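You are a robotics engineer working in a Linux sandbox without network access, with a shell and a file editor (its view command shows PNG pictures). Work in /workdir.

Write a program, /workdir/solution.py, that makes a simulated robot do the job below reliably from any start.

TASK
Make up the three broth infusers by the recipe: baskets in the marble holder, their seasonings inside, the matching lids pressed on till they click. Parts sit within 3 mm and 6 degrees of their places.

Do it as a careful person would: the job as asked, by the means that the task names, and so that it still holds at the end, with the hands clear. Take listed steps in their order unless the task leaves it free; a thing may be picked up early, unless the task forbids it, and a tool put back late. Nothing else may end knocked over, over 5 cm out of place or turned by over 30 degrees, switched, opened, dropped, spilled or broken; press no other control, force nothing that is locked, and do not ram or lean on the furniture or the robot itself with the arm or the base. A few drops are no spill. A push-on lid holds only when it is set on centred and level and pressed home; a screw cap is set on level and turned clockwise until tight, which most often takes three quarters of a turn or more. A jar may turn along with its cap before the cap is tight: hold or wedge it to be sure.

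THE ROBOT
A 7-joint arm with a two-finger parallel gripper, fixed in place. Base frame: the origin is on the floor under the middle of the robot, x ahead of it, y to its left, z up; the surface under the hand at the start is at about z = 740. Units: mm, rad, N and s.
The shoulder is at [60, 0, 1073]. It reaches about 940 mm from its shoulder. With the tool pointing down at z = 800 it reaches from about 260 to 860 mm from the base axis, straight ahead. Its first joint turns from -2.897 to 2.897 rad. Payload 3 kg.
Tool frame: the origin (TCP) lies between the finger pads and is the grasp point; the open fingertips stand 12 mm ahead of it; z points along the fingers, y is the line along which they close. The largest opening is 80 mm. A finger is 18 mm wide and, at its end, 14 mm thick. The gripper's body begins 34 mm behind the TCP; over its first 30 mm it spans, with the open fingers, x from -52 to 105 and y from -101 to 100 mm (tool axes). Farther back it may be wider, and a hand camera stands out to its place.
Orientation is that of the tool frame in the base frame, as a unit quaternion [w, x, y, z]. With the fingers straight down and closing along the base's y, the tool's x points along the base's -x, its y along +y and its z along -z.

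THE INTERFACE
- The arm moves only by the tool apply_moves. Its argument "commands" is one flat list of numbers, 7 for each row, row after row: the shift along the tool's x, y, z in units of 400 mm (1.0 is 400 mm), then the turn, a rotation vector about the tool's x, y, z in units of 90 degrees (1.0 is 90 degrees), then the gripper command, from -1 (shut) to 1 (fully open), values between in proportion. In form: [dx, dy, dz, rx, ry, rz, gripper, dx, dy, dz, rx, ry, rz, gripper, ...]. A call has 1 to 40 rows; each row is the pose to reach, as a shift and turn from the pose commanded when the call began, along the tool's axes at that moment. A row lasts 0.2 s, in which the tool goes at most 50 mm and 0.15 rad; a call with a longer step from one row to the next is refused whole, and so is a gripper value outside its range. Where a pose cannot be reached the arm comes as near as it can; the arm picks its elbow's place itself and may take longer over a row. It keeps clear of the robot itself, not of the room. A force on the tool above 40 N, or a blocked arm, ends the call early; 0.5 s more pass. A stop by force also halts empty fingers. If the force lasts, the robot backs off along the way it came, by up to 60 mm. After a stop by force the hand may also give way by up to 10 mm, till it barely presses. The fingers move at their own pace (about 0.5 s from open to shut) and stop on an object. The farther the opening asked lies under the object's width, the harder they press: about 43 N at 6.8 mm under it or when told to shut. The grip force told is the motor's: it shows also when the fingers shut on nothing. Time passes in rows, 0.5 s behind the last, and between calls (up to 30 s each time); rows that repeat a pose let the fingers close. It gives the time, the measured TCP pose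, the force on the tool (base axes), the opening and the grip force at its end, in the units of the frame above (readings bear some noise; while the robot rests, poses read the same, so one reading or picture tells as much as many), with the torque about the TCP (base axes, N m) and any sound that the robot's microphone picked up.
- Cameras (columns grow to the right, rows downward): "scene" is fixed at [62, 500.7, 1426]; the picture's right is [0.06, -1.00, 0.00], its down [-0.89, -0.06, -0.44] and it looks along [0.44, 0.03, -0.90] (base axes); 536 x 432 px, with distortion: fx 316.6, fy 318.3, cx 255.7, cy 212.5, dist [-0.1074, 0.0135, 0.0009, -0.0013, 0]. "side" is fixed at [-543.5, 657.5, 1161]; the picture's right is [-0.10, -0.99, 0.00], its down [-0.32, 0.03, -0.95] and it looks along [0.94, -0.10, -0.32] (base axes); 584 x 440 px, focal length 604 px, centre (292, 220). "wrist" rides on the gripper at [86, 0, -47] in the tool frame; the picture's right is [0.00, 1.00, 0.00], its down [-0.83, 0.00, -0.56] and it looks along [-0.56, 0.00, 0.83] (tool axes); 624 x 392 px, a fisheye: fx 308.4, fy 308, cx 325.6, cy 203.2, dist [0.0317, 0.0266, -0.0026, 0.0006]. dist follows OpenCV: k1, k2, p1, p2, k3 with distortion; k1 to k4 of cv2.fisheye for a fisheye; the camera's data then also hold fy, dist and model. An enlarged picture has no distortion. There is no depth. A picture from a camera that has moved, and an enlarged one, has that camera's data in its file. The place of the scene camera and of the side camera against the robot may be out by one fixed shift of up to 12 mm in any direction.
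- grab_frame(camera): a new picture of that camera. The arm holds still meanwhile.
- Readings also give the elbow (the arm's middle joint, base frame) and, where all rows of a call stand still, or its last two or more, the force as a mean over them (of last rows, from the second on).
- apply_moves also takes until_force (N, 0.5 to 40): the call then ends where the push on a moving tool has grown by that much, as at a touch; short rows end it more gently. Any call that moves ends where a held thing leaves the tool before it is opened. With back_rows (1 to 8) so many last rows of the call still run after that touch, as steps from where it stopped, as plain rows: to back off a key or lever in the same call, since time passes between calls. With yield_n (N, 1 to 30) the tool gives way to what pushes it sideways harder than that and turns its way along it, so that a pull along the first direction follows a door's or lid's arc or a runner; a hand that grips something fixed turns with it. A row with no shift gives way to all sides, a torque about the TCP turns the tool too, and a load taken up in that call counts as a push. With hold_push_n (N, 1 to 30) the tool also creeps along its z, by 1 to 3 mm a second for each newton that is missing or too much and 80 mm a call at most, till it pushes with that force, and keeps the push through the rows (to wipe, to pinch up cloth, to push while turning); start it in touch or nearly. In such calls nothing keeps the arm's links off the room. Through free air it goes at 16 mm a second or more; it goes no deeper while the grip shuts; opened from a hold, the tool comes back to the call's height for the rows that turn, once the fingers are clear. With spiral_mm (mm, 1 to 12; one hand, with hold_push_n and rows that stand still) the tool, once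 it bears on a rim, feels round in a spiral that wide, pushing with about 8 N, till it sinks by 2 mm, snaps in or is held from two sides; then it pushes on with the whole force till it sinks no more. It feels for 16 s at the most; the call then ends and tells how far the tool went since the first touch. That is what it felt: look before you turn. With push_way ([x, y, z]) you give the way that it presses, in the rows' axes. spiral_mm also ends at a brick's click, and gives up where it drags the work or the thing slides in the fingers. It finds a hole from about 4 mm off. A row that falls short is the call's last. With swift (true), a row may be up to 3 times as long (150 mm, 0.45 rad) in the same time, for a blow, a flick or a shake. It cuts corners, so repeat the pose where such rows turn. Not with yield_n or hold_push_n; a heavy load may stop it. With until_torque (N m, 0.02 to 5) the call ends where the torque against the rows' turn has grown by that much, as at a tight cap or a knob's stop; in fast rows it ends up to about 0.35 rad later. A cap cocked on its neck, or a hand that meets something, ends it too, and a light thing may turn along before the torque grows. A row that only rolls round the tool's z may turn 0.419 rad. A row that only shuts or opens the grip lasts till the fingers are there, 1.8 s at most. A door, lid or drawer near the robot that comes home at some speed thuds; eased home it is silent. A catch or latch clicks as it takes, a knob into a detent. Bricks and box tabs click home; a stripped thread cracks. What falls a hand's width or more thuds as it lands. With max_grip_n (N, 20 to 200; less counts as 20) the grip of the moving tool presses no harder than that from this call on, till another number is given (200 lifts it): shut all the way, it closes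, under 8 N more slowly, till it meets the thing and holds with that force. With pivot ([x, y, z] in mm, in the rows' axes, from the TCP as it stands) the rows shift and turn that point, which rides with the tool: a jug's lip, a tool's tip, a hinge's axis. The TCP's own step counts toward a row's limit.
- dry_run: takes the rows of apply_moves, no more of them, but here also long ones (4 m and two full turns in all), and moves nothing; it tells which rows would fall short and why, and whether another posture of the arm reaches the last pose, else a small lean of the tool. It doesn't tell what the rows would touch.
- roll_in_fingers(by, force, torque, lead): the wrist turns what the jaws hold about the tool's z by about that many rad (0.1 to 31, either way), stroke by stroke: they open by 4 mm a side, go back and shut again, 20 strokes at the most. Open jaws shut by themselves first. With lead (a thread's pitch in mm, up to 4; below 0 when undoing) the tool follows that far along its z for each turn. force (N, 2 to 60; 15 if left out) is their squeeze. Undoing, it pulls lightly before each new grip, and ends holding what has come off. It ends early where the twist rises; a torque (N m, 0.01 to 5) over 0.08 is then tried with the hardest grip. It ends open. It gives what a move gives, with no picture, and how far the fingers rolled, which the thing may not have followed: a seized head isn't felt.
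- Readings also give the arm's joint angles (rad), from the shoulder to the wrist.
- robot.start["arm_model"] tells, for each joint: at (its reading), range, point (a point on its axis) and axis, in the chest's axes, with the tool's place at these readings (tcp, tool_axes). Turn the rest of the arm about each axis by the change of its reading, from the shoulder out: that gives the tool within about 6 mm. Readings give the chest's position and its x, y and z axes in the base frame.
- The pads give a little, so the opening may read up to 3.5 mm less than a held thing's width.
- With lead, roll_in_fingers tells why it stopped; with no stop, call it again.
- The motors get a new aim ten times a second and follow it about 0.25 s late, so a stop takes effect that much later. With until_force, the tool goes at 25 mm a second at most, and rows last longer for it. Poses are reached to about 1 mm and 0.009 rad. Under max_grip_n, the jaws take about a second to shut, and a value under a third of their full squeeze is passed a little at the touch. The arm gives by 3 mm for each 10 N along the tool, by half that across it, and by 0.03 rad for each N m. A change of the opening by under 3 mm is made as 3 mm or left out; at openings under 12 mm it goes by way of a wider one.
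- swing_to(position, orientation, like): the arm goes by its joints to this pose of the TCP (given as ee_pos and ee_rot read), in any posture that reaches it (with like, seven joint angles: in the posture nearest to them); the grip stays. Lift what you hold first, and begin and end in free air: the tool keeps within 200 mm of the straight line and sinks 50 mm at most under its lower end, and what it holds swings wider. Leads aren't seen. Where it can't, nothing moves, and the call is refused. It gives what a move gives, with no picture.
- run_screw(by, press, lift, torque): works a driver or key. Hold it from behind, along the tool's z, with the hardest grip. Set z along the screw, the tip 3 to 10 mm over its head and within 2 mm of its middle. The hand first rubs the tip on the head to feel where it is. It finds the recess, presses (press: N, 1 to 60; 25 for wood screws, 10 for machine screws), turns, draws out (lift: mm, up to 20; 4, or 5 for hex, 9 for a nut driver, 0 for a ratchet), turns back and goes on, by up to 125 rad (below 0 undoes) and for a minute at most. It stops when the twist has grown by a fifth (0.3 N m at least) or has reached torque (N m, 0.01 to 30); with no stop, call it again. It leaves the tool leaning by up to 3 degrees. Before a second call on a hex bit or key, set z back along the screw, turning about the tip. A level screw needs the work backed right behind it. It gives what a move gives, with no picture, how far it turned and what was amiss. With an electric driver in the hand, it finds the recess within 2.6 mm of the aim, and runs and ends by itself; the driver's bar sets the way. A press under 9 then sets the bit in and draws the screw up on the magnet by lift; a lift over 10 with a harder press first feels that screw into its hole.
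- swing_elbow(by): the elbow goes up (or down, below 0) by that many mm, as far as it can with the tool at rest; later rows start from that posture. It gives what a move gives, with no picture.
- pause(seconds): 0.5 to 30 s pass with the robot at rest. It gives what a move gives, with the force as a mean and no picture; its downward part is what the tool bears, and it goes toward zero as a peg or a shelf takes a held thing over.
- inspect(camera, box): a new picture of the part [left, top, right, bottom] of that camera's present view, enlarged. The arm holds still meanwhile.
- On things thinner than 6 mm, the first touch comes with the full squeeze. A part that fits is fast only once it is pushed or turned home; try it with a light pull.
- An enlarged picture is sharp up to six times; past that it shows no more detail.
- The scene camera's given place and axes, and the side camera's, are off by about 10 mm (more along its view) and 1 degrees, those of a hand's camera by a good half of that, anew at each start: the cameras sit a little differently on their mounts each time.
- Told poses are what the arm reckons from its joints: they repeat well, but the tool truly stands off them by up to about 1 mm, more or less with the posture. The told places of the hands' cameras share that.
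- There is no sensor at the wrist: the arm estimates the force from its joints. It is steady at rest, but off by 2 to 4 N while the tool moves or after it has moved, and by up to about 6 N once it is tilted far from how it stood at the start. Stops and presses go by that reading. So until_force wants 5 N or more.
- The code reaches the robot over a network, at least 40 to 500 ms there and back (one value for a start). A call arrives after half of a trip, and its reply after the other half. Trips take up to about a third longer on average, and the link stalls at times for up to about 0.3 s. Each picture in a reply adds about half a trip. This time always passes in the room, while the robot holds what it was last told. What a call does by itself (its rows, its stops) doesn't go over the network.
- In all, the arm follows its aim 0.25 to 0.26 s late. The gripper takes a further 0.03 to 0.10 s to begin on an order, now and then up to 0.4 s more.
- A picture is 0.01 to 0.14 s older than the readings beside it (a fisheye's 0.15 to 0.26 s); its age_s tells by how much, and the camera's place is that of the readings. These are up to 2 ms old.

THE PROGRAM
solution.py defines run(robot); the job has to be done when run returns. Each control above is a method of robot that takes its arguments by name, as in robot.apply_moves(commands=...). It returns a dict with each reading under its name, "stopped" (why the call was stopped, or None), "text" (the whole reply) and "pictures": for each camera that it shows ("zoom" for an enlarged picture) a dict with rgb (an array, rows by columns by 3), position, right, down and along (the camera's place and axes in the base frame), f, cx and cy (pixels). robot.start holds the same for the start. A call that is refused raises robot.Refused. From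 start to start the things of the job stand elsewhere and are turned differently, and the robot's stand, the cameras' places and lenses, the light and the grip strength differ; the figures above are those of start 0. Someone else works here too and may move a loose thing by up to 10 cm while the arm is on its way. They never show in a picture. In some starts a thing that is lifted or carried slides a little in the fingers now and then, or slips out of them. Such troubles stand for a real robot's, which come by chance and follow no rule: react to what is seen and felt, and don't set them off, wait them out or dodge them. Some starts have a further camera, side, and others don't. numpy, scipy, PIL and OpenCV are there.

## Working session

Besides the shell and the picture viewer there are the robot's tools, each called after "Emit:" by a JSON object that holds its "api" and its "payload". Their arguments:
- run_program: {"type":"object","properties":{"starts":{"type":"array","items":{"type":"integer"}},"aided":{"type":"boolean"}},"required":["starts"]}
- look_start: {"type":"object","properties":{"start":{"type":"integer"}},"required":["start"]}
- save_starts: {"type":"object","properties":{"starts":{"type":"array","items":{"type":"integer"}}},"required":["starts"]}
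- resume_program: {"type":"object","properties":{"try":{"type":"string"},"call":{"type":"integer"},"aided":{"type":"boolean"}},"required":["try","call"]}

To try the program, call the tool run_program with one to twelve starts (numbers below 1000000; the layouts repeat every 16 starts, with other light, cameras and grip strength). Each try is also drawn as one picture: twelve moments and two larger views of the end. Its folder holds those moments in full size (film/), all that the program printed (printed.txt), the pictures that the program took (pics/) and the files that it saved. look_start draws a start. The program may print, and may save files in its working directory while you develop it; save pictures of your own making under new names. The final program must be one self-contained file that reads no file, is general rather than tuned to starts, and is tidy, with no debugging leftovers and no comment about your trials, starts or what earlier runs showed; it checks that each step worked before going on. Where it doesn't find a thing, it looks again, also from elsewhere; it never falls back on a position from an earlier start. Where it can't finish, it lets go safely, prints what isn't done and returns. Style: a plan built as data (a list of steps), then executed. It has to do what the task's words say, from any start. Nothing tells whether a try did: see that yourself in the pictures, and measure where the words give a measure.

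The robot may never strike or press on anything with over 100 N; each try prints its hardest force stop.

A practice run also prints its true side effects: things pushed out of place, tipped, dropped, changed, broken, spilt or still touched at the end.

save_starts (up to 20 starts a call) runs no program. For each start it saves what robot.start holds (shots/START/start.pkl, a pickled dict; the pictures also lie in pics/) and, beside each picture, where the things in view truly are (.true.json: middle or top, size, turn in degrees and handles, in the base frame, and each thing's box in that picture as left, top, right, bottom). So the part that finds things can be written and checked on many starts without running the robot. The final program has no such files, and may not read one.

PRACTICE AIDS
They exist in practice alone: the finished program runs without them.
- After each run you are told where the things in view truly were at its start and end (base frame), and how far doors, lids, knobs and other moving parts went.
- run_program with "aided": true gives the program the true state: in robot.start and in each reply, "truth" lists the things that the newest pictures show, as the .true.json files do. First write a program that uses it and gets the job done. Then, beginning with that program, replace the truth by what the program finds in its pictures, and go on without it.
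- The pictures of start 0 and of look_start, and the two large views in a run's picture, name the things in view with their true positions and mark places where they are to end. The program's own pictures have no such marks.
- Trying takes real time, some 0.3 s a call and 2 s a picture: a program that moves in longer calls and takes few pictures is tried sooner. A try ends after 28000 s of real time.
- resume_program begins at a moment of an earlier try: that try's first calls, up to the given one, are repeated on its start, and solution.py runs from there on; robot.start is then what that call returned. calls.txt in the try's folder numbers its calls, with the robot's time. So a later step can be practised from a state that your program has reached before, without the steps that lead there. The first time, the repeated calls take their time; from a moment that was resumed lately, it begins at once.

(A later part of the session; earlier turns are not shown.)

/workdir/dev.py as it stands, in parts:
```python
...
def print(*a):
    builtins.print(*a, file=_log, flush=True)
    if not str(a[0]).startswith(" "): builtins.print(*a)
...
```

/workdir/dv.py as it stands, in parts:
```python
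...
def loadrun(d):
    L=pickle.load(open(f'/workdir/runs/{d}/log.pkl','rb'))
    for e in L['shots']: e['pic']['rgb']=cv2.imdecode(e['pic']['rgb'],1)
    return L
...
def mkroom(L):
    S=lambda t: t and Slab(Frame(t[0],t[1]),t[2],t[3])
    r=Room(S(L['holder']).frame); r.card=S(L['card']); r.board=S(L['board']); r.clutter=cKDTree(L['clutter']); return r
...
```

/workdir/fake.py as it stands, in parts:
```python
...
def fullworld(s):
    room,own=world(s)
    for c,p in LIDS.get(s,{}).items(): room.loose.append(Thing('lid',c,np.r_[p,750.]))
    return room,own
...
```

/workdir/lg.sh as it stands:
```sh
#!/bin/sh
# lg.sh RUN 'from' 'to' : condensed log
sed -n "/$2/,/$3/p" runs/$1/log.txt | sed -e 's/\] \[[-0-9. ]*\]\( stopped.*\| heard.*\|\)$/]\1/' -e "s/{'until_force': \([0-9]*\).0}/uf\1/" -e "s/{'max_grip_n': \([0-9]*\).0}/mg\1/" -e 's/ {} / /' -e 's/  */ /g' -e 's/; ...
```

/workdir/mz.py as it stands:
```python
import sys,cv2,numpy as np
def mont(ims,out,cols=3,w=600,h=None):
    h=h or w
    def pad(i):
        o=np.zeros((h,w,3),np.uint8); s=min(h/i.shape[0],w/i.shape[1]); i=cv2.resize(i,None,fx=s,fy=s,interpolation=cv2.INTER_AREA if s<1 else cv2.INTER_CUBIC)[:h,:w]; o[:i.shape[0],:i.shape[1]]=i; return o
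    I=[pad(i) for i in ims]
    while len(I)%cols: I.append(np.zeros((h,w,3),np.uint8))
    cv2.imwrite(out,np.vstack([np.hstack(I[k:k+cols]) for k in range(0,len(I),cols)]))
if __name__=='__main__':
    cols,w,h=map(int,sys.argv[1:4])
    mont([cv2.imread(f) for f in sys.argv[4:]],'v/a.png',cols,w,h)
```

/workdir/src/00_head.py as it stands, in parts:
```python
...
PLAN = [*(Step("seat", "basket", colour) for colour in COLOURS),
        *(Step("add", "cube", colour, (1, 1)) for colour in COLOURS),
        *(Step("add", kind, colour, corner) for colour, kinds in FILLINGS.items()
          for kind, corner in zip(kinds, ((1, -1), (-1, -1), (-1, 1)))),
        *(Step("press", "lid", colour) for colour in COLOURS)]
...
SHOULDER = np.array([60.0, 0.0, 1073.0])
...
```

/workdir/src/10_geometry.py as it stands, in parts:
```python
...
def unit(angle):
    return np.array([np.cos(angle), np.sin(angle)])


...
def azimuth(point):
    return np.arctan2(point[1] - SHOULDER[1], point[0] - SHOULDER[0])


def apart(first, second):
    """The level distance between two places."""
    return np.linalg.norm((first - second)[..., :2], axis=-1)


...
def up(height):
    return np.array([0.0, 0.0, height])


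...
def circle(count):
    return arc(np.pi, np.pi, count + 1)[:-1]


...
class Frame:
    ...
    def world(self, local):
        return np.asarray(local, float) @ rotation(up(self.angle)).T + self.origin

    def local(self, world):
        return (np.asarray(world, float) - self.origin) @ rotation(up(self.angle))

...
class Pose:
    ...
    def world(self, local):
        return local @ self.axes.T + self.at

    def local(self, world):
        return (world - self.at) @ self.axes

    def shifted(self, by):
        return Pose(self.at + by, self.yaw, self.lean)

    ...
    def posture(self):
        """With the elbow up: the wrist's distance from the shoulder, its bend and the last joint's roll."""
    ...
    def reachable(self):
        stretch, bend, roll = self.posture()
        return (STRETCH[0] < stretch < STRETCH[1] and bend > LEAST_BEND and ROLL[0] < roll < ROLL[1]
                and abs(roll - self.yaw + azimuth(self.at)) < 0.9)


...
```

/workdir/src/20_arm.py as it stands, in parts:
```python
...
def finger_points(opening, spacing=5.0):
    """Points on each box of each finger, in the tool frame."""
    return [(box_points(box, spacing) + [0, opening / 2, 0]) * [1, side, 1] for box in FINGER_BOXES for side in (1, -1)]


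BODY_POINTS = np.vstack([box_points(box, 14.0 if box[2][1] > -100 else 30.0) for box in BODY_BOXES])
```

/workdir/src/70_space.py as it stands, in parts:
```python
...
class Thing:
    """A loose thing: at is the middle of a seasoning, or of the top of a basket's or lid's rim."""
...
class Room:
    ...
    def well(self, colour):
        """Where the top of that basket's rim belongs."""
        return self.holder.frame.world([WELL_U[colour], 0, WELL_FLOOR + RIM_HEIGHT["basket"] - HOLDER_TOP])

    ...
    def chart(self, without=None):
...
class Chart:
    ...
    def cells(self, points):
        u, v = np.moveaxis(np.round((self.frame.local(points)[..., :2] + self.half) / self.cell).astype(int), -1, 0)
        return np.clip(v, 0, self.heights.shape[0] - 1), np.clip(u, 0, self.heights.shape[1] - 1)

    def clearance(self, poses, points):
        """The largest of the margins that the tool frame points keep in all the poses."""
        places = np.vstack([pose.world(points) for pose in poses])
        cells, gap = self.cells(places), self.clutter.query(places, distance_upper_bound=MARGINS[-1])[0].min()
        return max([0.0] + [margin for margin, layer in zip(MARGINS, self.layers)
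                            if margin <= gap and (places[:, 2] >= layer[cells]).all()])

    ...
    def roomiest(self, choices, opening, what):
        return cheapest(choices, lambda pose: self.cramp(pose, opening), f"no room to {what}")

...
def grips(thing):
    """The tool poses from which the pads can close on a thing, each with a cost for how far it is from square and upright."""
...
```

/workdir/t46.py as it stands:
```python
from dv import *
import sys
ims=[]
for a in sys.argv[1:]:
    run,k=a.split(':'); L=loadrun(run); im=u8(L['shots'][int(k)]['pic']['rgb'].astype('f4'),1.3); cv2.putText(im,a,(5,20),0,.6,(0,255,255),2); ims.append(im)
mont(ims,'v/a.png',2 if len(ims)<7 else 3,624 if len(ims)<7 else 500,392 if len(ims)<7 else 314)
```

```bash
cd /workdir && ./lg.sh 056_start6 'basket of the red' 'Not done' 30; cat t42.py t35.py plan.py
```

```text
 == seat the basket of the red infuser cpu 19
 42 t84 10 j76 [658.4 527.6 837.1] err [-0.4 -1. -0.1] y3.46 l0.20 o76.2 g0 [ 1. -1. -1.]
 43 look 15
 notice + redbasket@698,615,795/0.2 | - redbasket@659,529,795/0.0 | = yellowlid@767,495,750/0.0 | x
 44 t88 17 j80 [670.8 532.7 860.3] err [ 0.5 -0.1 -0.2] y1.29 l0.34 o80.0 g0 [-0. 0. 1.]
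 45 t92 17 j80 [682.3 538. 884.5] err [0.2 0. 0.6] y-0.87 l0.53 o80.0 g0 [ 0. 2. -0.]
 46 t95 10 j80 [686.9 540. 892.7] err [-0.1 -0.1 -0.8] y-1.76 l0.61 o80.0 g0 [-0. -0. -0.]
 47 look 16
 notice + | - | = redbasket@698,615,795/0.0 | x
Could not seat the basket of the red infuser: no room to grip the basket.
 48 t96 1 j80 [686.9 540. 892.8] err [0. 0. 0.1] y-1.76 l0.61 o80.0 g0 [-0. -0. -0.]
 49 t98 4 j80 [687.3 540.8 878.8] err [-0.5 -0.2 0.3] y-1.76 l0.62 o80.0 g0 [ 0. 0. -2.]
 50 look 17
 notice + | - | = redbasket@698,616,795/0.0 | x
Could not seat the basket of the red infuser: no room to grip the basket.
 51 t99 1 j80 [687.3 540.7 878.8] err [ 0. -0.1 0. ] y-1.76 l0.62 o80.0 g0 [ 0. 0. -2.]
 52 t101 4 j80 [688.2 541.5 878.3] err [ 0.3 0.5 -0.2] y-1.76 l0.62 o80.0 g0 [ 1. 1. -0.]
 53 look 18
 notice + | - | = redbasket@698,616,795/0.0 | x
Could not seat the basket of the red infuser: no room to grip the basket.
 54 t102 1 j80 [688.1 541.6 878.3] err [-0.1 0.1 0. ] y-1.76 l0.62 o80.0 g0 [ 1. 1. -0.]
 55 t104 4 j80 [687.3 541. 878.4] err [-0.4 -0.2 -0. ] y-1.76 l0.62 o80.0 g0 [-0. 1. -0.]
 56 look 19
 notice + | - | = redbasket@698,616,795/0.0 | x
Could not seat the basket of the red infuser: no room to grip the basket.
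 57 t105 1 j80 [687.3 540.9 878.2] err [ 0. -0.1 -0.2] y-1.76 l0.62 o80.0 g0 [-0. 1. -0.]
 58 t107 4 j80 [687.3 540.9 878.3] err [-0.2 -0.1 -0.1] y-1.76 l0.62 o80.0 g0 [-0. 1. -0.]
 59 look 20
 notice + | - | = redbasket@698,616,795/0.0 | x
Could not seat the basket of the red infuser: no room to grip the basket.
from dv import *
import sys
L=loadrun(sys.argv[1]); r=mkroom(L); ch=r.chart()
H=ch.heights; im=cv2.applyColorMap(np.clip((H-740)*1.0,0,255).astype('u1'),cv2.COLORMAP_VIRIDIS)
im[(H>740)&(H<780)]=(120,120,120)
P=r.clutter.data
for p in P[np.argsort(P[:,2])]:
    a,b=ch.cells(p); im[a,b]=(0,int(np.clip((p[2]-740)*2,0,255)),255)
for t in truth(int(sys.argv[1].split('start')[1])):
    a,b=ch.cells(np.array(t['centre'])); cv2.circle(im,(int(b),int(a)),int(t['size'][0]/4),(255,255,255),1)
cv2.imwrite('v/b.png',cv2.resize(im[::-1][40:400,50:650],None,fx=1.6,fy=1.6,interpolation=cv2.INTER_NEAREST))
from plan import *
import sys
s=int(sys.argv[1]); kind=sys.argv[2]; col=sys.argv[3] if len(sys.argv)>3 else ''; nth=int(sys.argv[4]) if len(sys.argv)>4 else 0
room,own=world(s)
for st in PLAN:
    c=[t for t in room.loose if t.name==(st.kind,st.colour if st.kind in RIMS else '')]
    if not c: continue
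    th=min(c,key=lambda t:apart(t.at,room.holder.frame.origin))
    if th.name==(kind,col):
        if nth==0: break
        nth-=1
    room.loose.remove(th)
ch=room.chart(without=th)
print(th, 'holder-local', room.holder.frame.local(th.at), 'az',azimuth(th.at), 'r', apart(th.at,SHOULDER))
for p,cost in grips(th):
    st,b,roll=p.posture()
    if st<719 and b>0.1 and abs(p.lean@unit(p.yaw+np.pi/2))<0.01:
        P=p.world(BODY_POINTS); gap=ch.clutter.query(P)[0]; k=gap.argmin(); hg=P[:,2]-ch.heights[ch.cells(P)]
        print(f"y{p.yaw-azimuth(p.at):.2f} t{p.tilt:.1f} st{st:.0f} b{b:.2f} roll{roll:.2f} reach{int(p.reachable())} body{ch.clearance([p],BODY_POINTS)} gap{gap.min():.0f} at{BODY_POINTS[k].round()} h{hg.min():.0f} fing{ch.clearance([p],np.vstack(finger_points(th.jaws)))} c{cost:.1f}")
from dv import *
NAMES={'bouillon cube':'cube','ginger chunk':'ginger','lime chunk':'lime','spring onion chunk':'spring onion','small peeled clove':'garlic','lemongrass chunk':'lemongrass','red cherry pepper':'chilli','carrot chunk':'carrot','mushroom cap':'mushroom','small shallot':'shallot'}
import os
def world(s):
    T=truth(s); things=[]
    for t in T:
        c=np.array(t['centre'],float); n=t['name']; h=np.radians(t['yaw'])
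        if n in NAMES: things.append(Thing(NAMES[n],'',np.r_[c[:2],752+SEASONINGS[NAMES[n]][1][2]/2],h))
        elif 'basket' in n: things.append(Thing('basket',n.split()[0],np.r_[c[:2],795]))
        elif 'lid' in n: things.append(Thing('lid',n.split()[0],np.r_[c[:2],750]))
    F={t.kind:t for t in things}; cls=F['carrot'].at[1]>600
    own=[d for d in sorted(glob.glob(f'runs/*_start*/log.pkl')) if int(d.split('/')[1][:3])>=17 and int(d.split('start')[1].split('/')[0])%16==s and os.path.getsize(d)>1e6]
    run=own[-1].split('/')[1] if own else '017_start4' if cls else '017_start2'
    room=mkroom(loadrun(run))
    if not own:
        a=F['carrot'].heading; mid=(F['carrot'].at+F['ginger'].at)/2
        room.board=Slab(Frame(np.r_[mid[:2],752],a),(-93,93),(-128,128))
    room.loose=things
    return room,bool(own)
def best(room,th):
    ch=room.chart(without=th)
    G=list(grips(th))
    try: p=ch.roomiest(G,th.jaws,'')
    except Trouble: return np.inf,None,ch,0
    return [c for q,c in G if q is p][0]+ch.cramp(p,th.jaws),p,ch,1
if __name__=='__main__':
  for s in range(16):
    room,own=world(s); out=[]
    for st in PLAN:
        c=[t for t in room.loose if t.name==(st.kind,st.colour if st.kind in RIMS else '')]
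        if not c: continue
        th=min(c,key=lambda t:apart(t.at,room.holder.frame.origin))
        cst,p,ch,n=best(room,th); room.loose.remove(th)
        if cst>3.5: out.append(f"{th.kind}{th.colour[:1]} r{apart(th.at,SHOULDER):.0f} c{cst:.1f}"+(f" y{p.yaw-azimuth(p.at):.1f} t{p.tilt:.1f} s{p.lean@unit(p.yaw+np.pi/2):.2f} m{ch.clearance([p],BODY_POINTS):.0f}" if n else ''))
    print(s,'*'*own,' | '.join(out))
```

View /workdir/runs/056_start6/film.png

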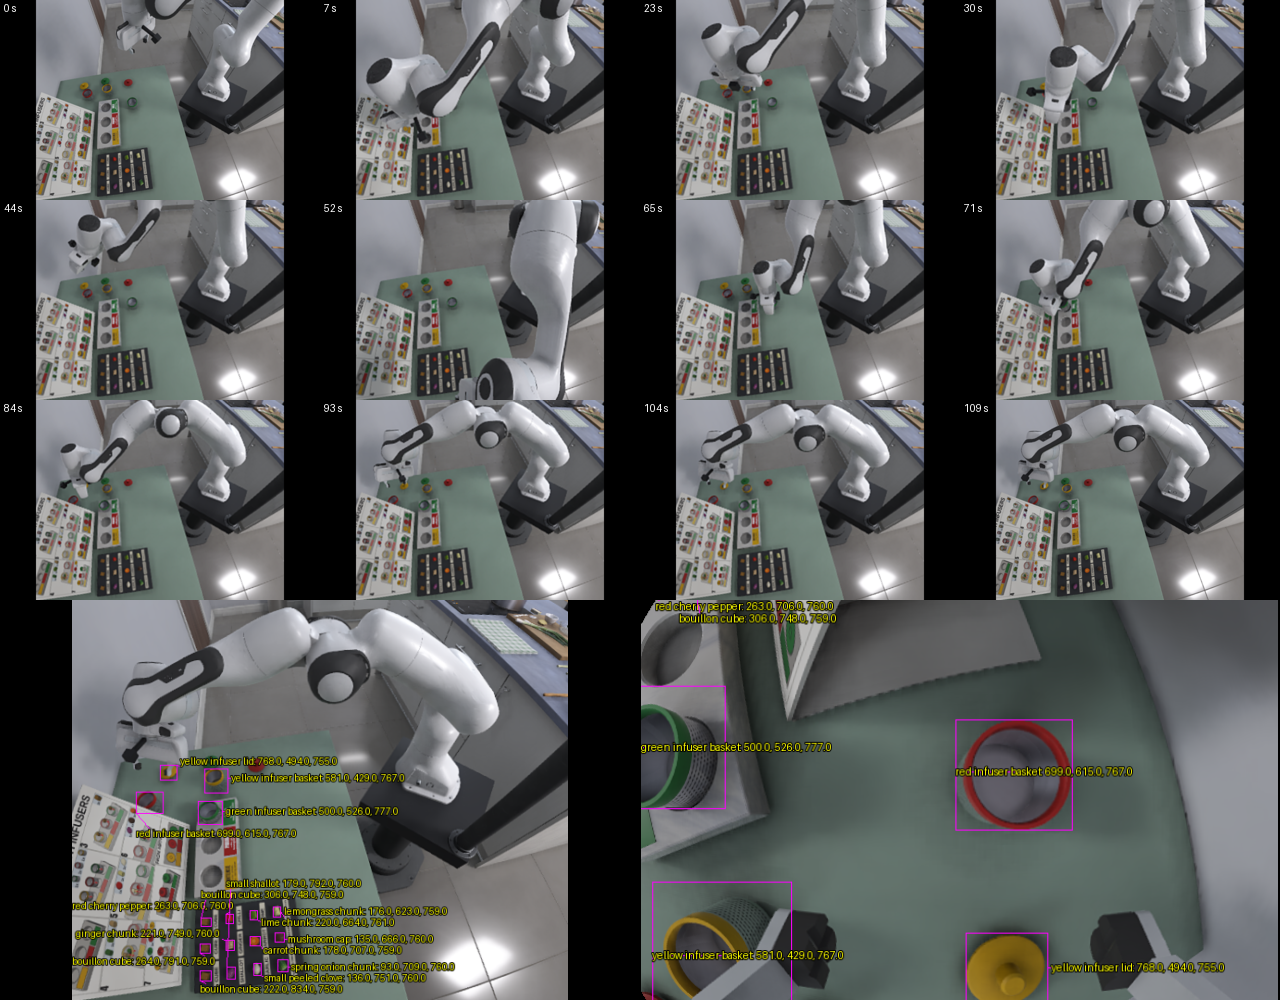

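```bash
cd /workdir && cat > t48.py <<'E'
from dv import *
import sys
L=loadrun('056_start6'); room=mkroom(L)
th=Thing('basket','red',np.array([698.5,615.5,795]))
room.loose=[th,Thing('basket','yellow',np.array([581,429,795.])),Thing('lid','yellow',np.array([768,494,750.]))]
room.baskets['green']=Thing('basket','green',room.well('green'))
ch=room.chart(without=th)
print('card local',room.card.frame.local(th.at), 'r',apart(th.at,SHOULDER))
n=0
for p,cost in grips(th):
    st,b,roll=p.posture(); q=p.shifted(up(45))
    if st<722 and n%2==0:
        P=p.world(BODY_POINTS); gap=ch.clutter.query(P)[0]; k=gap.argmin(); hg=P[:,2]-ch.heights[ch.cells(P)]
        if abs(abs(p.yaw-azimuth(p.at))-np.pi)<0.7 or abs(p.yaw-azimuth(p.at))<0.3:
            print(f"y{p.yaw-azimuth(p.at):.2f} t{p.tilt:.1f} st{st:.0f} b{b:.2f} roll{roll:.2f} reach{int(p.reachable())}{int(q.reachable())} b2 {q.posture()[1]:.2f} body{ch.clearance([p],BODY_POINTS)} gap{gap.min():.0f} h{hg.min():.0f} at{BODY_POINTS[hg.argmin()].round()} fing{ch.clearance([p],np.vstack(finger_points(th.jaws)))} c{cost:.1f}")
    n+=1
E
python3 t48.py | head -60
```

```text
card local [ 83.05 131.85  54.95] r 886.8610375926997
y-2.60 t-0.9 st719 b0.51 roll-1.82 reach01 b2 0.48 body0.0 gap559 h37 at[-52. -18. -43.] fing20.0 c2.2
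y2.64 t-0.9 st719 b0.48 roll1.89 reach01 b2 0.45 body0.0 gap441 h-198 at[  -6. -102.  -34.] fing6.0 c2.2
y-2.73 t-0.9 st722 b0.42 roll-2.12 reach01 b2 0.37 body0.0 gap555 h-44 at[  18. -102.  -34.] fing20.0 c2.2
y2.50 t-0.9 st719 b0.61 roll1.75 reach01 b2 0.58 body0.0 gap423 h-205 at[-18. -88. -34.] fing6.0 c2.2
y3.55 t-0.9 st722 b0.42 roll4.16 reach00 b2 0.37 body0.0 gap555 h-44 at[  18. -102.  -34.] fing20.0 c2.2
y2.90 t-0.8 st716 b0.29 roll2.52 reach00 b2 0.26 body0.0 gap495 h-160 at[  18. -102.  -34.] fing6.0 c2.0
y3.42 t-0.8 st716 b0.31 roll3.88 reach00 b2 0.28 body0.0 gap548 h-74 at[ 18. -88. -34.] fing12.0 c2.0
y-2.47 t-0.8 st721 b0.68 roll-1.85 reach01 b2 0.65 body6.0 gap563 h44 at[-52. -18. -43.] fing20.0 c2.0
y2.77 t-0.8 st715 b0.37 roll2.16 reach11 b2 0.35 body0.0 gap472 h-179 at[   6. -102.  -34.] fing6.0 c2.0
y3.29 t-0.8 st715 b0.23 roll3.47 reach00 b2 0.20 body0.0 gap537 h-95 at[ 18. -88. -34.] fing12.0 c2.0
y-2.60 t-0.7 st719 b0.63 roll-2.15 reach00 b2 0.57 body0.0 gap557 h-35 at[  18. -102.  -34.] fing20.0 c1.8
y2.64 t-0.7 st718 b0.56 roll2.15 reach01 b2 0.54 body0.0 gap465 h-193 at[ -18. -102.  -34.] fing6.0 c1.8
y3.16 t-0.7 st708 b0.24 roll3.20 reach00 b2 0.24 body0.0 gap528 h-121 at[ 18. -88. -34.] fing12.0 c1.8
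y-2.73 t-0.7 st715 b0.46 roll-2.24 reach00 b2 0.45 body0.0 gap554 h-52 at[  18. -102.  -34.] fing20.0 c1.8
y3.03 t-0.7 st709 b0.26 roll2.81 reach00 b2 0.26 body0.0 gap513 h-142 at[  18. -102.  -34.] fing12.0 c1.8
y3.55 t-0.7 st715 b0.46 roll4.04 reach00 b2 0.45 body0.0 gap554 h-52 at[  18. -102.  -34.] fing20.0 c1.8
y2.90 t-0.6 st716 b0.49 roll2.67 reach11 b2 0.48 body0.0 gap507 h-172 at[  18. -102.  -34.] fing6.0 c1.5
y3.42 t-0.6 st717 b0.51 roll3.68 reach00 b2 0.50 body0.0 gap548 h-86 at[ 18. -88. -34.] fing12.0 c1.5
y2.77 t-0.6 st719 b0.61 roll2.49 reach01 b2 0.56 body0.0 gap496 h-176 at[  6. -88. -34.] fing6.0 c1.5
y3.29 t-0.6 st715 b0.45 roll3.44 reach11 b2 0.44 body0.0 gap539 h-107 at[ 18. -88. -34.] fing12.0 c1.5
y-0.24 t0.6 st716 b0.49 roll-0.48 reach11 b2 0.48 body0.0 gap494 h-172 at[-18. 102. -34.] fing6.0 c4.5
y0.28 t0.6 st717 b0.51 roll0.53 reach11 b2 0.50 body0.0 gap546 h-86 at[-18.  88. -34.] fing12.0 c4.5
y0.15 t0.6 st715 b0.45 roll0.30 reach11 b2 0.44 body0.0 gap532 h-107 at[-18.  88. -34.] fing12.0 c4.5
y0.02 t0.7 st708 b0.24 roll0.06 reach00 b2 0.24 body0.0 gap513 h-121 at[-18.  88. -34.] fing12.0 c4.8
y-0.11 t0.7 st709 b0.26 roll-0.33 reach00 b2 0.26 body0.0 gap499 h-142 at[-18. 102. -34.] fing12.0 c4.8
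y-0.24 t0.8 st716 b0.29 roll-0.63 reach00 b2 0.26 body0.0 gap482 h-160 at[-18. 102. -34.] fing6.0 c5.0
y0.28 t0.8 st716 b0.31 roll0.74 reach10 b2 0.28 body0.0 gap546 h-74 at[-18.  88. -34.] fing12.0 c5.0
y0.15 t0.8 st715 b0.23 roll0.33 reach00 b2 0.20 body0.0 gap530 h-95 at[-18.  88. -34.] fing12.0 c5.0
```

```bash
cd /workdir && ./lg.sh 056_start27 'lid of the red' 'lid of the yellow' 50; ./lg.sh 056_start9 'basket of the red' 'basket of the yellow' 30; cat lids.py fake.py; ls runs | tail -30
```

```text
 == press the lid of the red infuser cpu 45
 245 t575 9 j33 [482.7 281.2 809.7] err [ 0.8 -0.3 0.5] y2.68 l0.00 o32.6 g0 [-1. 0. 1.]
 246 look 48
 notice + | - | = redlid@483,282,750/0.0 | x
 247 t578 4 j33 [482.9 282.3 809.4] err [0.4 0.5 0.2] y2.68 l0.00 o32.6 g0 [0. 0. 0.]
 248 t581 12 {'until_force': 8.0, 'max_grip_n': 40.0} j33 [481.8 281.6 764.7] err [-0.7 -0.2 0.5] y2.68 l0.01 o32.6 g0 [-1. -0. 1.]
 249 t582 1 j0 [481.8 281.5 764.7] err [ 0. -0.1 0. ] y2.68 l0.01 o17.0 g31 [-1. -1. 1.]
 250 t584 4 j0 [482.7 281.5 808.1] err [ 0.2 -0.3 -1.1] y2.68 l0.01 o17.6 g0 [ 0. -0. -1.]
 251 t585 16 j0 [480.5 286.4 809.7] err [ 106.8 -269.4 -57.5] y2.67 l0.00 o0.0 g24 [ 0. -2. -0.] stopped in row 1: the held thing left the tool
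Could not press the lid of the red infuser: stopped in row 1: the held thing left the tool
 252 t587 2 j28 [480.5 286.4 809.7] err [0. 0. 0.] y2.67 l0.00 o28.2 g0 [ 0. -1. -1.]
 253 t588 3 j28 [480. 286.1 853.9] err [-0.5 -0.3 -0.8] y2.67 l0.00 o28.2 g0 [-2. -0. -0.]
 254 t590 1 j28 [480.3 286.6 854.9] err [0.3 0.5 1. ] y2.67 l0.00 o28.2 g0 [-1. 0. -1.]
 255 t592 7 j80 [ 432.3 280.4 1024. ] err [-0.3 0.3 -0.6] y2.63 l0.55 o79.4 g0 [-1. -1. 0.]
 256 look 49
 notice + redlid@482,280,750/0.0 | - | = | x
 257 t596 8 j33 [482.3 279.2 809.3] err [ 0.1 -0.7 0.1] y2.69 l0.00 o32.6 g0 [-0. 2. -0.]
 258 look 50
 notice + | - | = redlid@483,280,750/0.0 | x
 259 t599 4 j33 [484. 281. 809.4] err [0.8 0.6 0.2] y2.68 l0.01 o32.6 g0 [-0. -0. 1.]
 260 t602 12 {'until_force': 8.0, 'max_grip_n': 40.0} j33 [482.8 280.5 763.9] err [-0.4 0.1 -0.3] y2.69 l0.00 o32.6 g0 [0. 0. 0.]
 261 t603 1 j0 [482.9 280.5 764. ] err [0.1 0. 0.1] y2.69 l0.00 o17.0 g31 [0. 0. 0.]
 262 t605 4 j0 [483. 280.2 809.3] err [-0.2 -0.2 0.1] y2.69 l0.00 o17.0 g31 [-0. 1. -2.]
 263 t609 16 j0 [373. 555.9 866.6] err [-0.7 0.1 -0.6] y2.21 l0.00 o17.0 g31 [-0. -0. 0.]
 264 look 51
 held [-0.3 0.2 -0.5] [ 0.1 -1.1 -0. ] 1.0
 265 t612 6 j0 [434.6 590.6 847.6] err [-0. 0. -0.1] y2.27 l0.00 o17.0 g31 [-1. 0. -0.]
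 266 t614 5 j0 [434.7 590.5 834.5] err [ 0.1 -0.1 -0.2] y2.27 l0.00 o17.0 g31 [-1. -1. 2.]
 267 t616 5 uf8 j0 [434.5 590.8 822.9] err [-0.1 0.2 3.2] y2.27 l0.00 o17.0 g31 [-2. -2. 6.]
 lid dz [-0.1 0.2 0.2] 4
 268 t618 2 {'pressing': True} j0 [434.7 591.2 822.7] err [0.2 0.4 2.8] y2.27 l0.00 o17.0 g31 [-3. -4. 11.]
 lid dz [0.1 0.6 0. ] 9
 269 t619 2 {'pressing': True} j0 [434.8 591.5 822.6] err [0.3 0.7 5.7] y2.27 l0.00 o17.0 g31 [-3. -3. 14.]
 lid dz [ 0.2 0.9 -0.1] 12
 270 t620 2 {'pressing': True} j0 [434.7 591.5 821.4] err [0.2 0.7 7.5] y2.27 l0.00 o17.0 g31 [-4. -3. 18.] heard: snap
 lid dz [ 0.1 0.9 -1.3] 16
 271 t622 2 j0 [434.7 591.6 821.5] err [0.2 0.8 0.1] y2.27 l0.01 o17.0 g31 [-2. 0. 5.]
 272 t624 2 j29 [434.8 591.5 821.6] err [ 0.1 -0.1 0.1] y2.27 l0.01 o29.1 g0 [-2. -0. -0.]
 273 t625 3 j29 [435.1 590.5 863.2] err [ 0.3 -1. -3.4] y2.27 l0.01 o29.1 g0 [-1. 0. -0.]
 274 t628 10 j80 [388. 603.4 870.4] err [0.1 0.3 0.9] y1.81 l0.54 o79.4 g0 [-1. 0. 1.]
 275 look 52
 lid [ 0.7 0.4 -0.4] 1.0
 == press the lid of the yellow infuser cpu 47
 == seat the basket of the red infuser cpu 18
 39 t84 19 j76 [622.6 590.2 836.8] err [-0.2 -1. -0.3] y0.76 l0.30 o76.0 g0 [-0. -1. 2.]
 40 look 15
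 notice + | - redbasket@623,592,795/0.0 | = | x
 41 t90 25 j80 [ 574.7 593.4 1024.7] err [0.2 1.3 0.1] y2.29 l0.55 o80.0 g0 [-0. 1. -0.]
 42 look 16
 notice + redbasket@643,543,795/0.0 | - | = yellowlid@715,466,750/0.0 yellowbasket@581,447,795/0.0 redlid@579,323,750/0.0 greenlid@697,361,750/0.0 | x
 43 t93 7 j80 [594.9 541.7 894.6] err [-0.1 -1. 0. ] y2.35 l0.55 o80.0 g0 [-0. 2. 2.]
 44 look 17
 notice + | - | = yellowlid@714,466,750/0.0 yellowbasket@580,447,795/0.0 redbasket@642,543,795/0.0 | x
 45 t99 24 j76 [641.7 543.1 837.5] err [-0.5 0.6 0.3] y0.43 l0.10 o76.0 g0 [ 2. -0. 0.]
 46 t102 12 {'until_force': 8.0, 'max_grip_n': 40.0} j76 [642.5 543. 791.8] err [ 0.3 0.5 -0.4] y0.43 l0.10 o76.0 g0 [-1. -1. 1.]
 47 t104 1 j0 [642.6 543. 791.9] err [0.1 0. 0.1] y0.43 l0.10 o57.2 g29 [-1. -1. 1.]
 48 t105 4 j0 [642.4 541.9 837.4] err [ 0.2 -0.6 0.2] y0.43 l0.10 o57.2 g29 [ 0. -1. 2.]
 49 t107 20 j0 [638.7 542.5 916.5] err [202.8 -48.2 78.2] y0.43 l0.10 o0.0 g23 [0. 0. 2.] heard: thud stopped in row 5: the held thing left the tool
Could not seat the basket of the red infuser: stopped in row 5: the held thing left the tool
 50 t108 2 j71 [638.5 542.8 916.6] err [-0.2 0.3 0.1] y0.43 l0.10 o70.8 g0 [1. 1. 1.]
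 51 t110 3 j71 [638.8 543. 962.2] err [0.3 0.2 0.6] y0.43 l0.10 o70.8 g0 [-0. 1. 3.]
 52 t110 1 j71 [639. 543. 961.9] err [ 0.2 0. -0.3] y0.43 l0.10 o70.8 g0 [-0. 1. 2.]
 53 t114 14 j80 [396.4 641.6 880.6] err [-0.4 -0.3 -0.3] y1.14 l0.35 o79.6 g0 [0. 1. 0.]
 54 look 18
 basket [ 2.4 -3.4 35.5] 0.07
 55 t117 9 j80 [ 594.7 561.5 1025.1] err [0.6 0.4 0.5] y1.94 l0.55 o79.6 g0 [ 2. -1. 1.]
 56 look 19
 notice + redbasket@620,560,795/0.0 | - | = yellowlid@715,466,750/0.0 yellowbasket@581,447,795/0.0 redlid@578,323,750/0.0 greenlid@696,361,750/0.0 | x
 57 t120 9 j76 [620.4 559.8 837. ] err [ 0.1 -0.2 -0.2] y1.70 l0.00 o75.6 g0 [ 1. -1. 2.]
 58 look 20
 notice + | - | = redbasket@620,560,795/0.1 | x
 59 t122 4 j76 [620.4 561. 837.1] err [ 0.6 0.8 -0.1] y1.70 l0.00 o75.6 g0 [ 1. -1. 2.]
 60 t125 11 {'until_force': 8.0, 'max_grip_n': 40.0} j76 [619.8 560. 792.2] err [ 0. -0.2 -0. ] y1.70 l0.00 o75.6 g0 [ 0. -1. 1.]
from dv import *
import os
out={}
for d in sorted(glob.glob('runs/*_start*/log.pkl')):
    r=d.split('/')[1]; s=int(r.split('start')[1])%16
    if int(r[:3])<17 or s in out and len(out[s])==2: continue
    L=loadrun(r)
    if 'holder' not in L: continue
    room=mkroom(L); res={}
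    for k,e in enumerate(L['shots'][:14]):
        if not e['mount'].any() or e['step']: continue
        v,p,_=shotview(L,k)
        for c in ('red','green'):
            for g in spot_rims(v,'lid',c,np.r_[v.at[:2],750],330):
                g=room.rest(v,g,10)
                if g is None or g[2]>751: continue
                top,sh=fit_rim(v,'lid',c,g,5.)
                if sh>0.8 and c not in res: res[c]=v.level(top,750)[:2]
    if res: out[s]=res
pickle.dump(out,open('lids.pkl','wb')); print({s:len(r) for s,r in out.items()})
"""Kinematic dry run of the whole plan with true places."""
from plan import *
import sys,copy
class R:
    Refused=KeyError
    start=dict(ee_pos=[356.5,329,1066.9],ee_rot=[0,0,1,0],opening=80.,grasp_force=0,wrist_force=[0,0,0])
class FArm(Arm):
    def __init__(s): s.jaws=OPEN; s.clicks=0; s.aim=Pose(np.array([400.,400,1000]),0.8); s.w=0; s.reply=R.start; s.path=0
    pose=property(lambda s:s.aim); opening=property(lambda s:max(s.jaws,s.w)); gripping=property(lambda s:s.jaws<s.w)
    def send(s,rows,**o):
        for r in rows:
            st,b,ro=r.posture()
            if st>719 or not -2.07<ro<3.64: s.bad.append((round(st),round(b,2),round(ro,2)))
        s.aim=rows[-1]; return True
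    def pinch(s,w): s.jaws=w-3
    def sink_to(s,g,sl): s.go(g)
    def press_home(s,g): s.go(g); return True
    def raise_elbow(s): pass
class F(Cook):
    def __init__(s,room):
        s.arm=FArm(); s.arm.bad=[]; s.room=room; s.mount=np.zeros(6); s.wanted=[0]*30; s.held=s.taken=s.last_seen=None; s.well_poses={}; s.clicked=set(); s.notes=[]
    def look(s): return None
    def notice(s,*a): return list(s.room.loose)
    def measure_held(s): pass
    def check_grip(s): s.arm.w=s.held.thing.width
    def release(s): s.arm.w=0; s.arm.jaws=s.held.thing.width+2; Cook.release(s)
    def approach(s,k,c):
        h=Cook.approach(s,k,c); p=h.grip; ch=s.room.chart(without=h.thing); m=ch.clearance([p],BODY_POINTS); y=p.yaw-azimuth(p.at); sd=p.lean@unit(p.yaw+np.pi/2)
        if m<12 or y<-1.85 or p.tilt>.35 or abs(sd)>.01: s.notes.append(f"{k}{c[:1]} r{apart(h.thing.at,SHOULDER):.0f} y{y:.2f} t{p.tilt:.1f} s{sd:.2f} m{m}")
        return h
    def seated(s,st): s.look_at_well(st.colour); s.room.baskets[st.colour]=Thing('basket',st.colour,s.room.well(st.colour)); return True
    def added(s,st): s.look_at_well(st.colour); return True
    def pressed(s,st): s.look_at_well(st.colour); s.room.lids[st.colour]=Thing('lid',st.colour,s.room.lid_place(st.colour)); return True
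def fullworld(s):
    room,own=world(s)
    for c,p in LIDS.get(s,{}).items(): room.loose.append(Thing('lid',c,np.r_[p,750.]))
    return room,own
LIDS=pickle.load(open('lids.pkl','rb')) if os.path.exists('lids.pkl') else {}
def play(room,steps=PLAN):
    c=F(room)
    for st in steps:
        if not any(t.name==(st.kind,st.colour if st.kind in RIMS else '') for t in room.loose): continue
        try:
            getattr(c,st.action)(st); {"seat":c.seated,"add":c.added,"press":c.pressed}[st.action](st)
        except Trouble as t:
            c.notes.append(f"!!{st.kind}{st.colour[0]}: {t}"); c.held=None; c.arm.w=0; c.arm.aim=Pose(np.array([400.,400,1000]),0.8)
            if st.action=='seat': c.seated(st)
        if c.arm.bad: c.notes.append(f"?{st.kind}{st.colour[0]} {c.arm.bad[0]}"); c.arm.bad=[]
    return c.notes
import builtins
exec("def print(*a):\n if not str(a[0]).startswith(' '): builtins.print(*a)",Cook.look.__globals__)
if __name__=='__main__':
    for s in map(int,sys.argv[1:]):
        room,own=fullworld(s); builtins.print(s,'*'*own,' | '.join(play(room)),flush=True)
050_start1
050_start3
050_start6
051_start14
052_start0
052_start6
053_start0
053_start3
053_start6
054_start0
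054_start10
054_start12
054_start13
054_start15
054_start3
054_start6
054_start7
054_start8
054_start9
055_start10
055_start6
055_start9
056_start10
056_start11
056_start20
056_start27
056_start28
056_start31
056_start6
056_start9
```

```bash
cd /workdir && python3 lids.py; cat > t49.py <<'E'
from fake import *
import builtins
rng=np.random.default_rng(0); bad=[];tot={'basket':0,'lid':0}
for s in range(16):
    room,own=fullworld(s); 
    for st in [x for x in PLAN if x.action!='add']:
        c=[t for t in room.loose if t.name==(st.kind,st.colour)]
        if not c: continue
        th=c[0]; home=th.at.copy(); ch=room.chart(without=th)
        for k in range(14):
            th.at=home+np.r_[rng.uniform(40,100)*unit(rng.uniform(0,7)),0]
            ring=np.vstack([th.at+34*circle(24),th.at]); 
            if ch.heights[ch.cells(ring)].max()>741: continue
            tot[st.kind]+=1
            G=list(grips(th))
            try: ch.roomiest([g if isinstance(g,tuple) else g for g in G],th.jaws,'')
            except Trouble: bad.append((s,st.kind,st.colour,th.at.copy())); builtins.print(s,st.kind,st.colour,th.at.round(),'r',round(apart(th.at,SHOULDER)),'card',room.card.frame.local(th.at)[:2].round(),flush=True)
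        room.loose.remove(th)
        if st.kind=='basket': room.baskets[st.colour]=Thing('basket',st.colour,room.well(st.colour))
builtins.print(tot,len(bad)); pickle.dump(bad,open('noroom.pkl','wb'))
E
time python3 t49.py
```

```text
{1: 2, 2: 2, 4: 2, 5: 2, 11: 2, 13: 2, 14: 2, 0: 2, 10: 2, 12: 2, 15: 2, 3: 2, 6: 2, 7: 2, 8: 2, 9: 2}
0 basket red [759. 567. 795.] r 900 card [109.  71.]
0 lid yellow [809. 543. 750.] r 925 card [162.  84.]
0 lid yellow [825. 472. 750.] r 899 card [220.  39.]
0 lid yellow [822. 541. 750.] r 934 card [174.  91.]
0 lid yellow [845. 503. 750.] r 932 card [216.  76.]
0 lid yellow [820. 502. 750.] r 911 card [197.  59.]
1 basket red [ 953. -165.  795.] r 908 card [134.  52.]
2 basket red [961. -75. 795.] r 904 card [ 50. 112.]
2 basket red [ 944. -128.  795.] r 893 card [102.  97.]
2 basket red [ 996. -127.  795.] r 944 card [100. 148.]
2 basket red [ 967. -156.  795.] r 921 card [130. 120.]
2 lid yellow [ 948. -126.  750.] r 897 card [101. 101.]
2 lid yellow [ 949. -193.  750.] r 910 card [168. 103.]
2 lid yellow [ 932. -176.  750.] r 890 card [151.  86.]
3 lid yellow [778. 547. 750.] r 903 card [148. 166.]
3 lid yellow [787. 547. 750.] r 910 card [154. 173.]
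3 lid yellow [847. 458. 750.] r 910 card [261. 171.]
3 lid yellow [842. 510. 750.] r 934 card [215. 197.]
4 lid yellow [863. 458. 750.] r 924 card [242.  95.]
4 lid yellow [853. 446. 750.] r 910 card [245.  79.]
5 lid yellow [859. 468. 750.] r 926 card [236.  67.]
5 lid yellow [842. 575. 750.] r 971 card [152. 135.]
5 lid yellow [817. 474. 750.] r 893 card [201.  43.]
5 lid yellow [824. 541. 750.] r 936 card [162.  98.]
5 lid yellow [838. 462. 750.] r 904 card [225.  48.]
5 lid yellow [848. 524. 750.] r 946 card [190. 101.]
5 lid yellow [846. 492. 750.] r 927 card [210.  76.]
5 lid yellow [811. 494. 750.] r 899 card [183.  54.]
5 lid yellow [847. 488. 750.] r 926 card [214.  74.]
5 lid yellow [758. 568. 750.] r 900 card [94. 74.]
6 lid yellow [814. 537. 750.] r 926 card [220. 160.]
6 lid yellow [844. 503. 750.] r 931 card [265. 158.]
6 lid yellow [832. 536. 750.] r 940 card [234. 172.]
6 lid yellow [840. 464. 750.] r 908 card [290. 128.]
6 lid yellow [814. 518. 750.] r 915 card [234. 147.]
6 lid yellow [821. 464. 750.] r 891 card [277. 114.]
6 lid yellow [863. 497. 750.] r 945 card [283. 168.]
7 basket red [744. 572. 795.] r 892 card [81. 95.]
8 basket red [791. 591. 795.] r 940 card [133.  88.]
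8 basket red [776. 582. 795.] r 923 card [128.  72.]
8 basket red [774. 609. 795.] r 939 card [109.  92.]
8 basket red [761. 621. 795.] r 936 card [91. 92.]
8 basket red [789. 563. 795.] r 921 card [149.  65.]
8 lid yellow [815. 482. 750.] r 896 card [220.  18.]
8 lid yellow [836. 449. 750.] r 896 card [258.   5.]
8 lid yellow [833. 475. 750.] r 907 card [239.  24.]
9 basket red [717. 624. 795.] r 906 card [103. 170.]
9 basket red [673. 678. 795.] r 913 card [ 34. 171.]
9 lid yellow [794. 522. 750.] r 900 card [231. 161.]
10 basket red [712. 625. 795.] r 903 card [ 71. 101.]
10 basket red [742. 584. 795.] r 898 card [122.  88.]
10 basket red [733. 639. 795.] r 928 card [ 80. 125.]
10 basket red [733. 615. 795.] r 911 card [ 94. 106.]
10 basket red [707. 650. 795.] r 918 card [ 52. 117.]
10 basket red [708. 612. 795.] r 891 card [77. 87.]
10 basket red [725. 658. 795.] r 935 card [ 61. 134.]
11 basket red [713. 666. 795.] r 932 card [ 63. 163.]
11 basket red [728. 625. 795.] r 914 card [102. 142.]
11 basket red [716. 648. 795.] r 922 card [ 78. 152.]
11 lid yellow [839. 511. 750.] r 932 card [261. 131.]
11 lid yellow [749. 562. 750.] r 889 card [160. 110.]
11 lid yellow [808. 489. 750.] r 893 card [252.  94.]
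11 lid yellow [839. 515. 750.] r 934 card [258. 134.]
11 lid yellow [801. 502. 750.] r 895 card [239.  99.]
12 basket red [763. 580. 795.] r 912 card [124.  75.]
12 basket red [793. 578. 795.] r 934 card [148.  93.]
12 basket red [755. 605. 795.] r 922 card [101.  89.]
12 lid yellow [818. 550. 750.] r 937 card [185.  87.]
12 lid yellow [759. 548. 750.] r 888 card [141.  48.]
12 lid yellow [808. 504. 750.] r 902 card [206.  46.]
12 lid yellow [844. 471. 750.] r 915 card [256.  44.]
12 lid yellow [835. 487. 750.] r 915 card [239.  50.]
12 lid yellow [799. 490. 750.] r 887 card [209.  30.]
13 lid yellow [792. 544. 750.] r 912 card [119.  83.]
13 lid yellow [780. 575. 750.] r 922 card [88. 96.]
13 lid yellow [790. 548. 750.] r 913 card [114.  85.]
13 lid yellow [784. 602. 750.] r 941 card [ 72. 118.]
13 lid yellow [812. 599. 750.] r 961 card [ 93. 136.]
13 lid yellow [792. 555. 750.] r 919 card [111.  91.]
14 lid yellow [ 966. -118.  750.] r 914 card [ 81. 101.]
14 lid yellow [ 946. -117.  750.] r 894 card [78. 81.]
14 lid yellow [ 937. -169.  750.] r 893 card [130.  67.]
14 lid yellow [ 983. -102.  750.] r 929 card [ 68. 120.]
14 lid yellow [ 946. -136.  750.] r 896 card [97. 79.]
14 lid yellow [947. -97. 750.] r 892 card [59. 84.]
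14 lid yellow [ 956. -181.  750.] r 914 card [143.  84.]
{'basket': 424, 'lid': 631} 86
real	6m19.149s
user	5m58.935s
sys	0m0.766s
```

```bash
cd /workdir; python3 t46.py 022_start11:13 022_start11:14 022_start11:17 022_start11:20 022_start11:21 022_start11:16; sed -n 28,40p runs/022_start11/calls.txt | cut -c1-150
```

```text
28 75.3 s apply_moves
29 77.5 s apply_moves
30 79.2 s apply_moves
31 81.4 s apply_moves
32 83.1 s apply_moves
33 84.6 s apply_moves
34 85.7 s apply_moves
35 88.7 s apply_moves
36 89.1 s grab_frame
37 91.7 s apply_moves
38 92.1 s grab_frame
39 95.3 s apply_moves
40 95.7 s grab_frame
```

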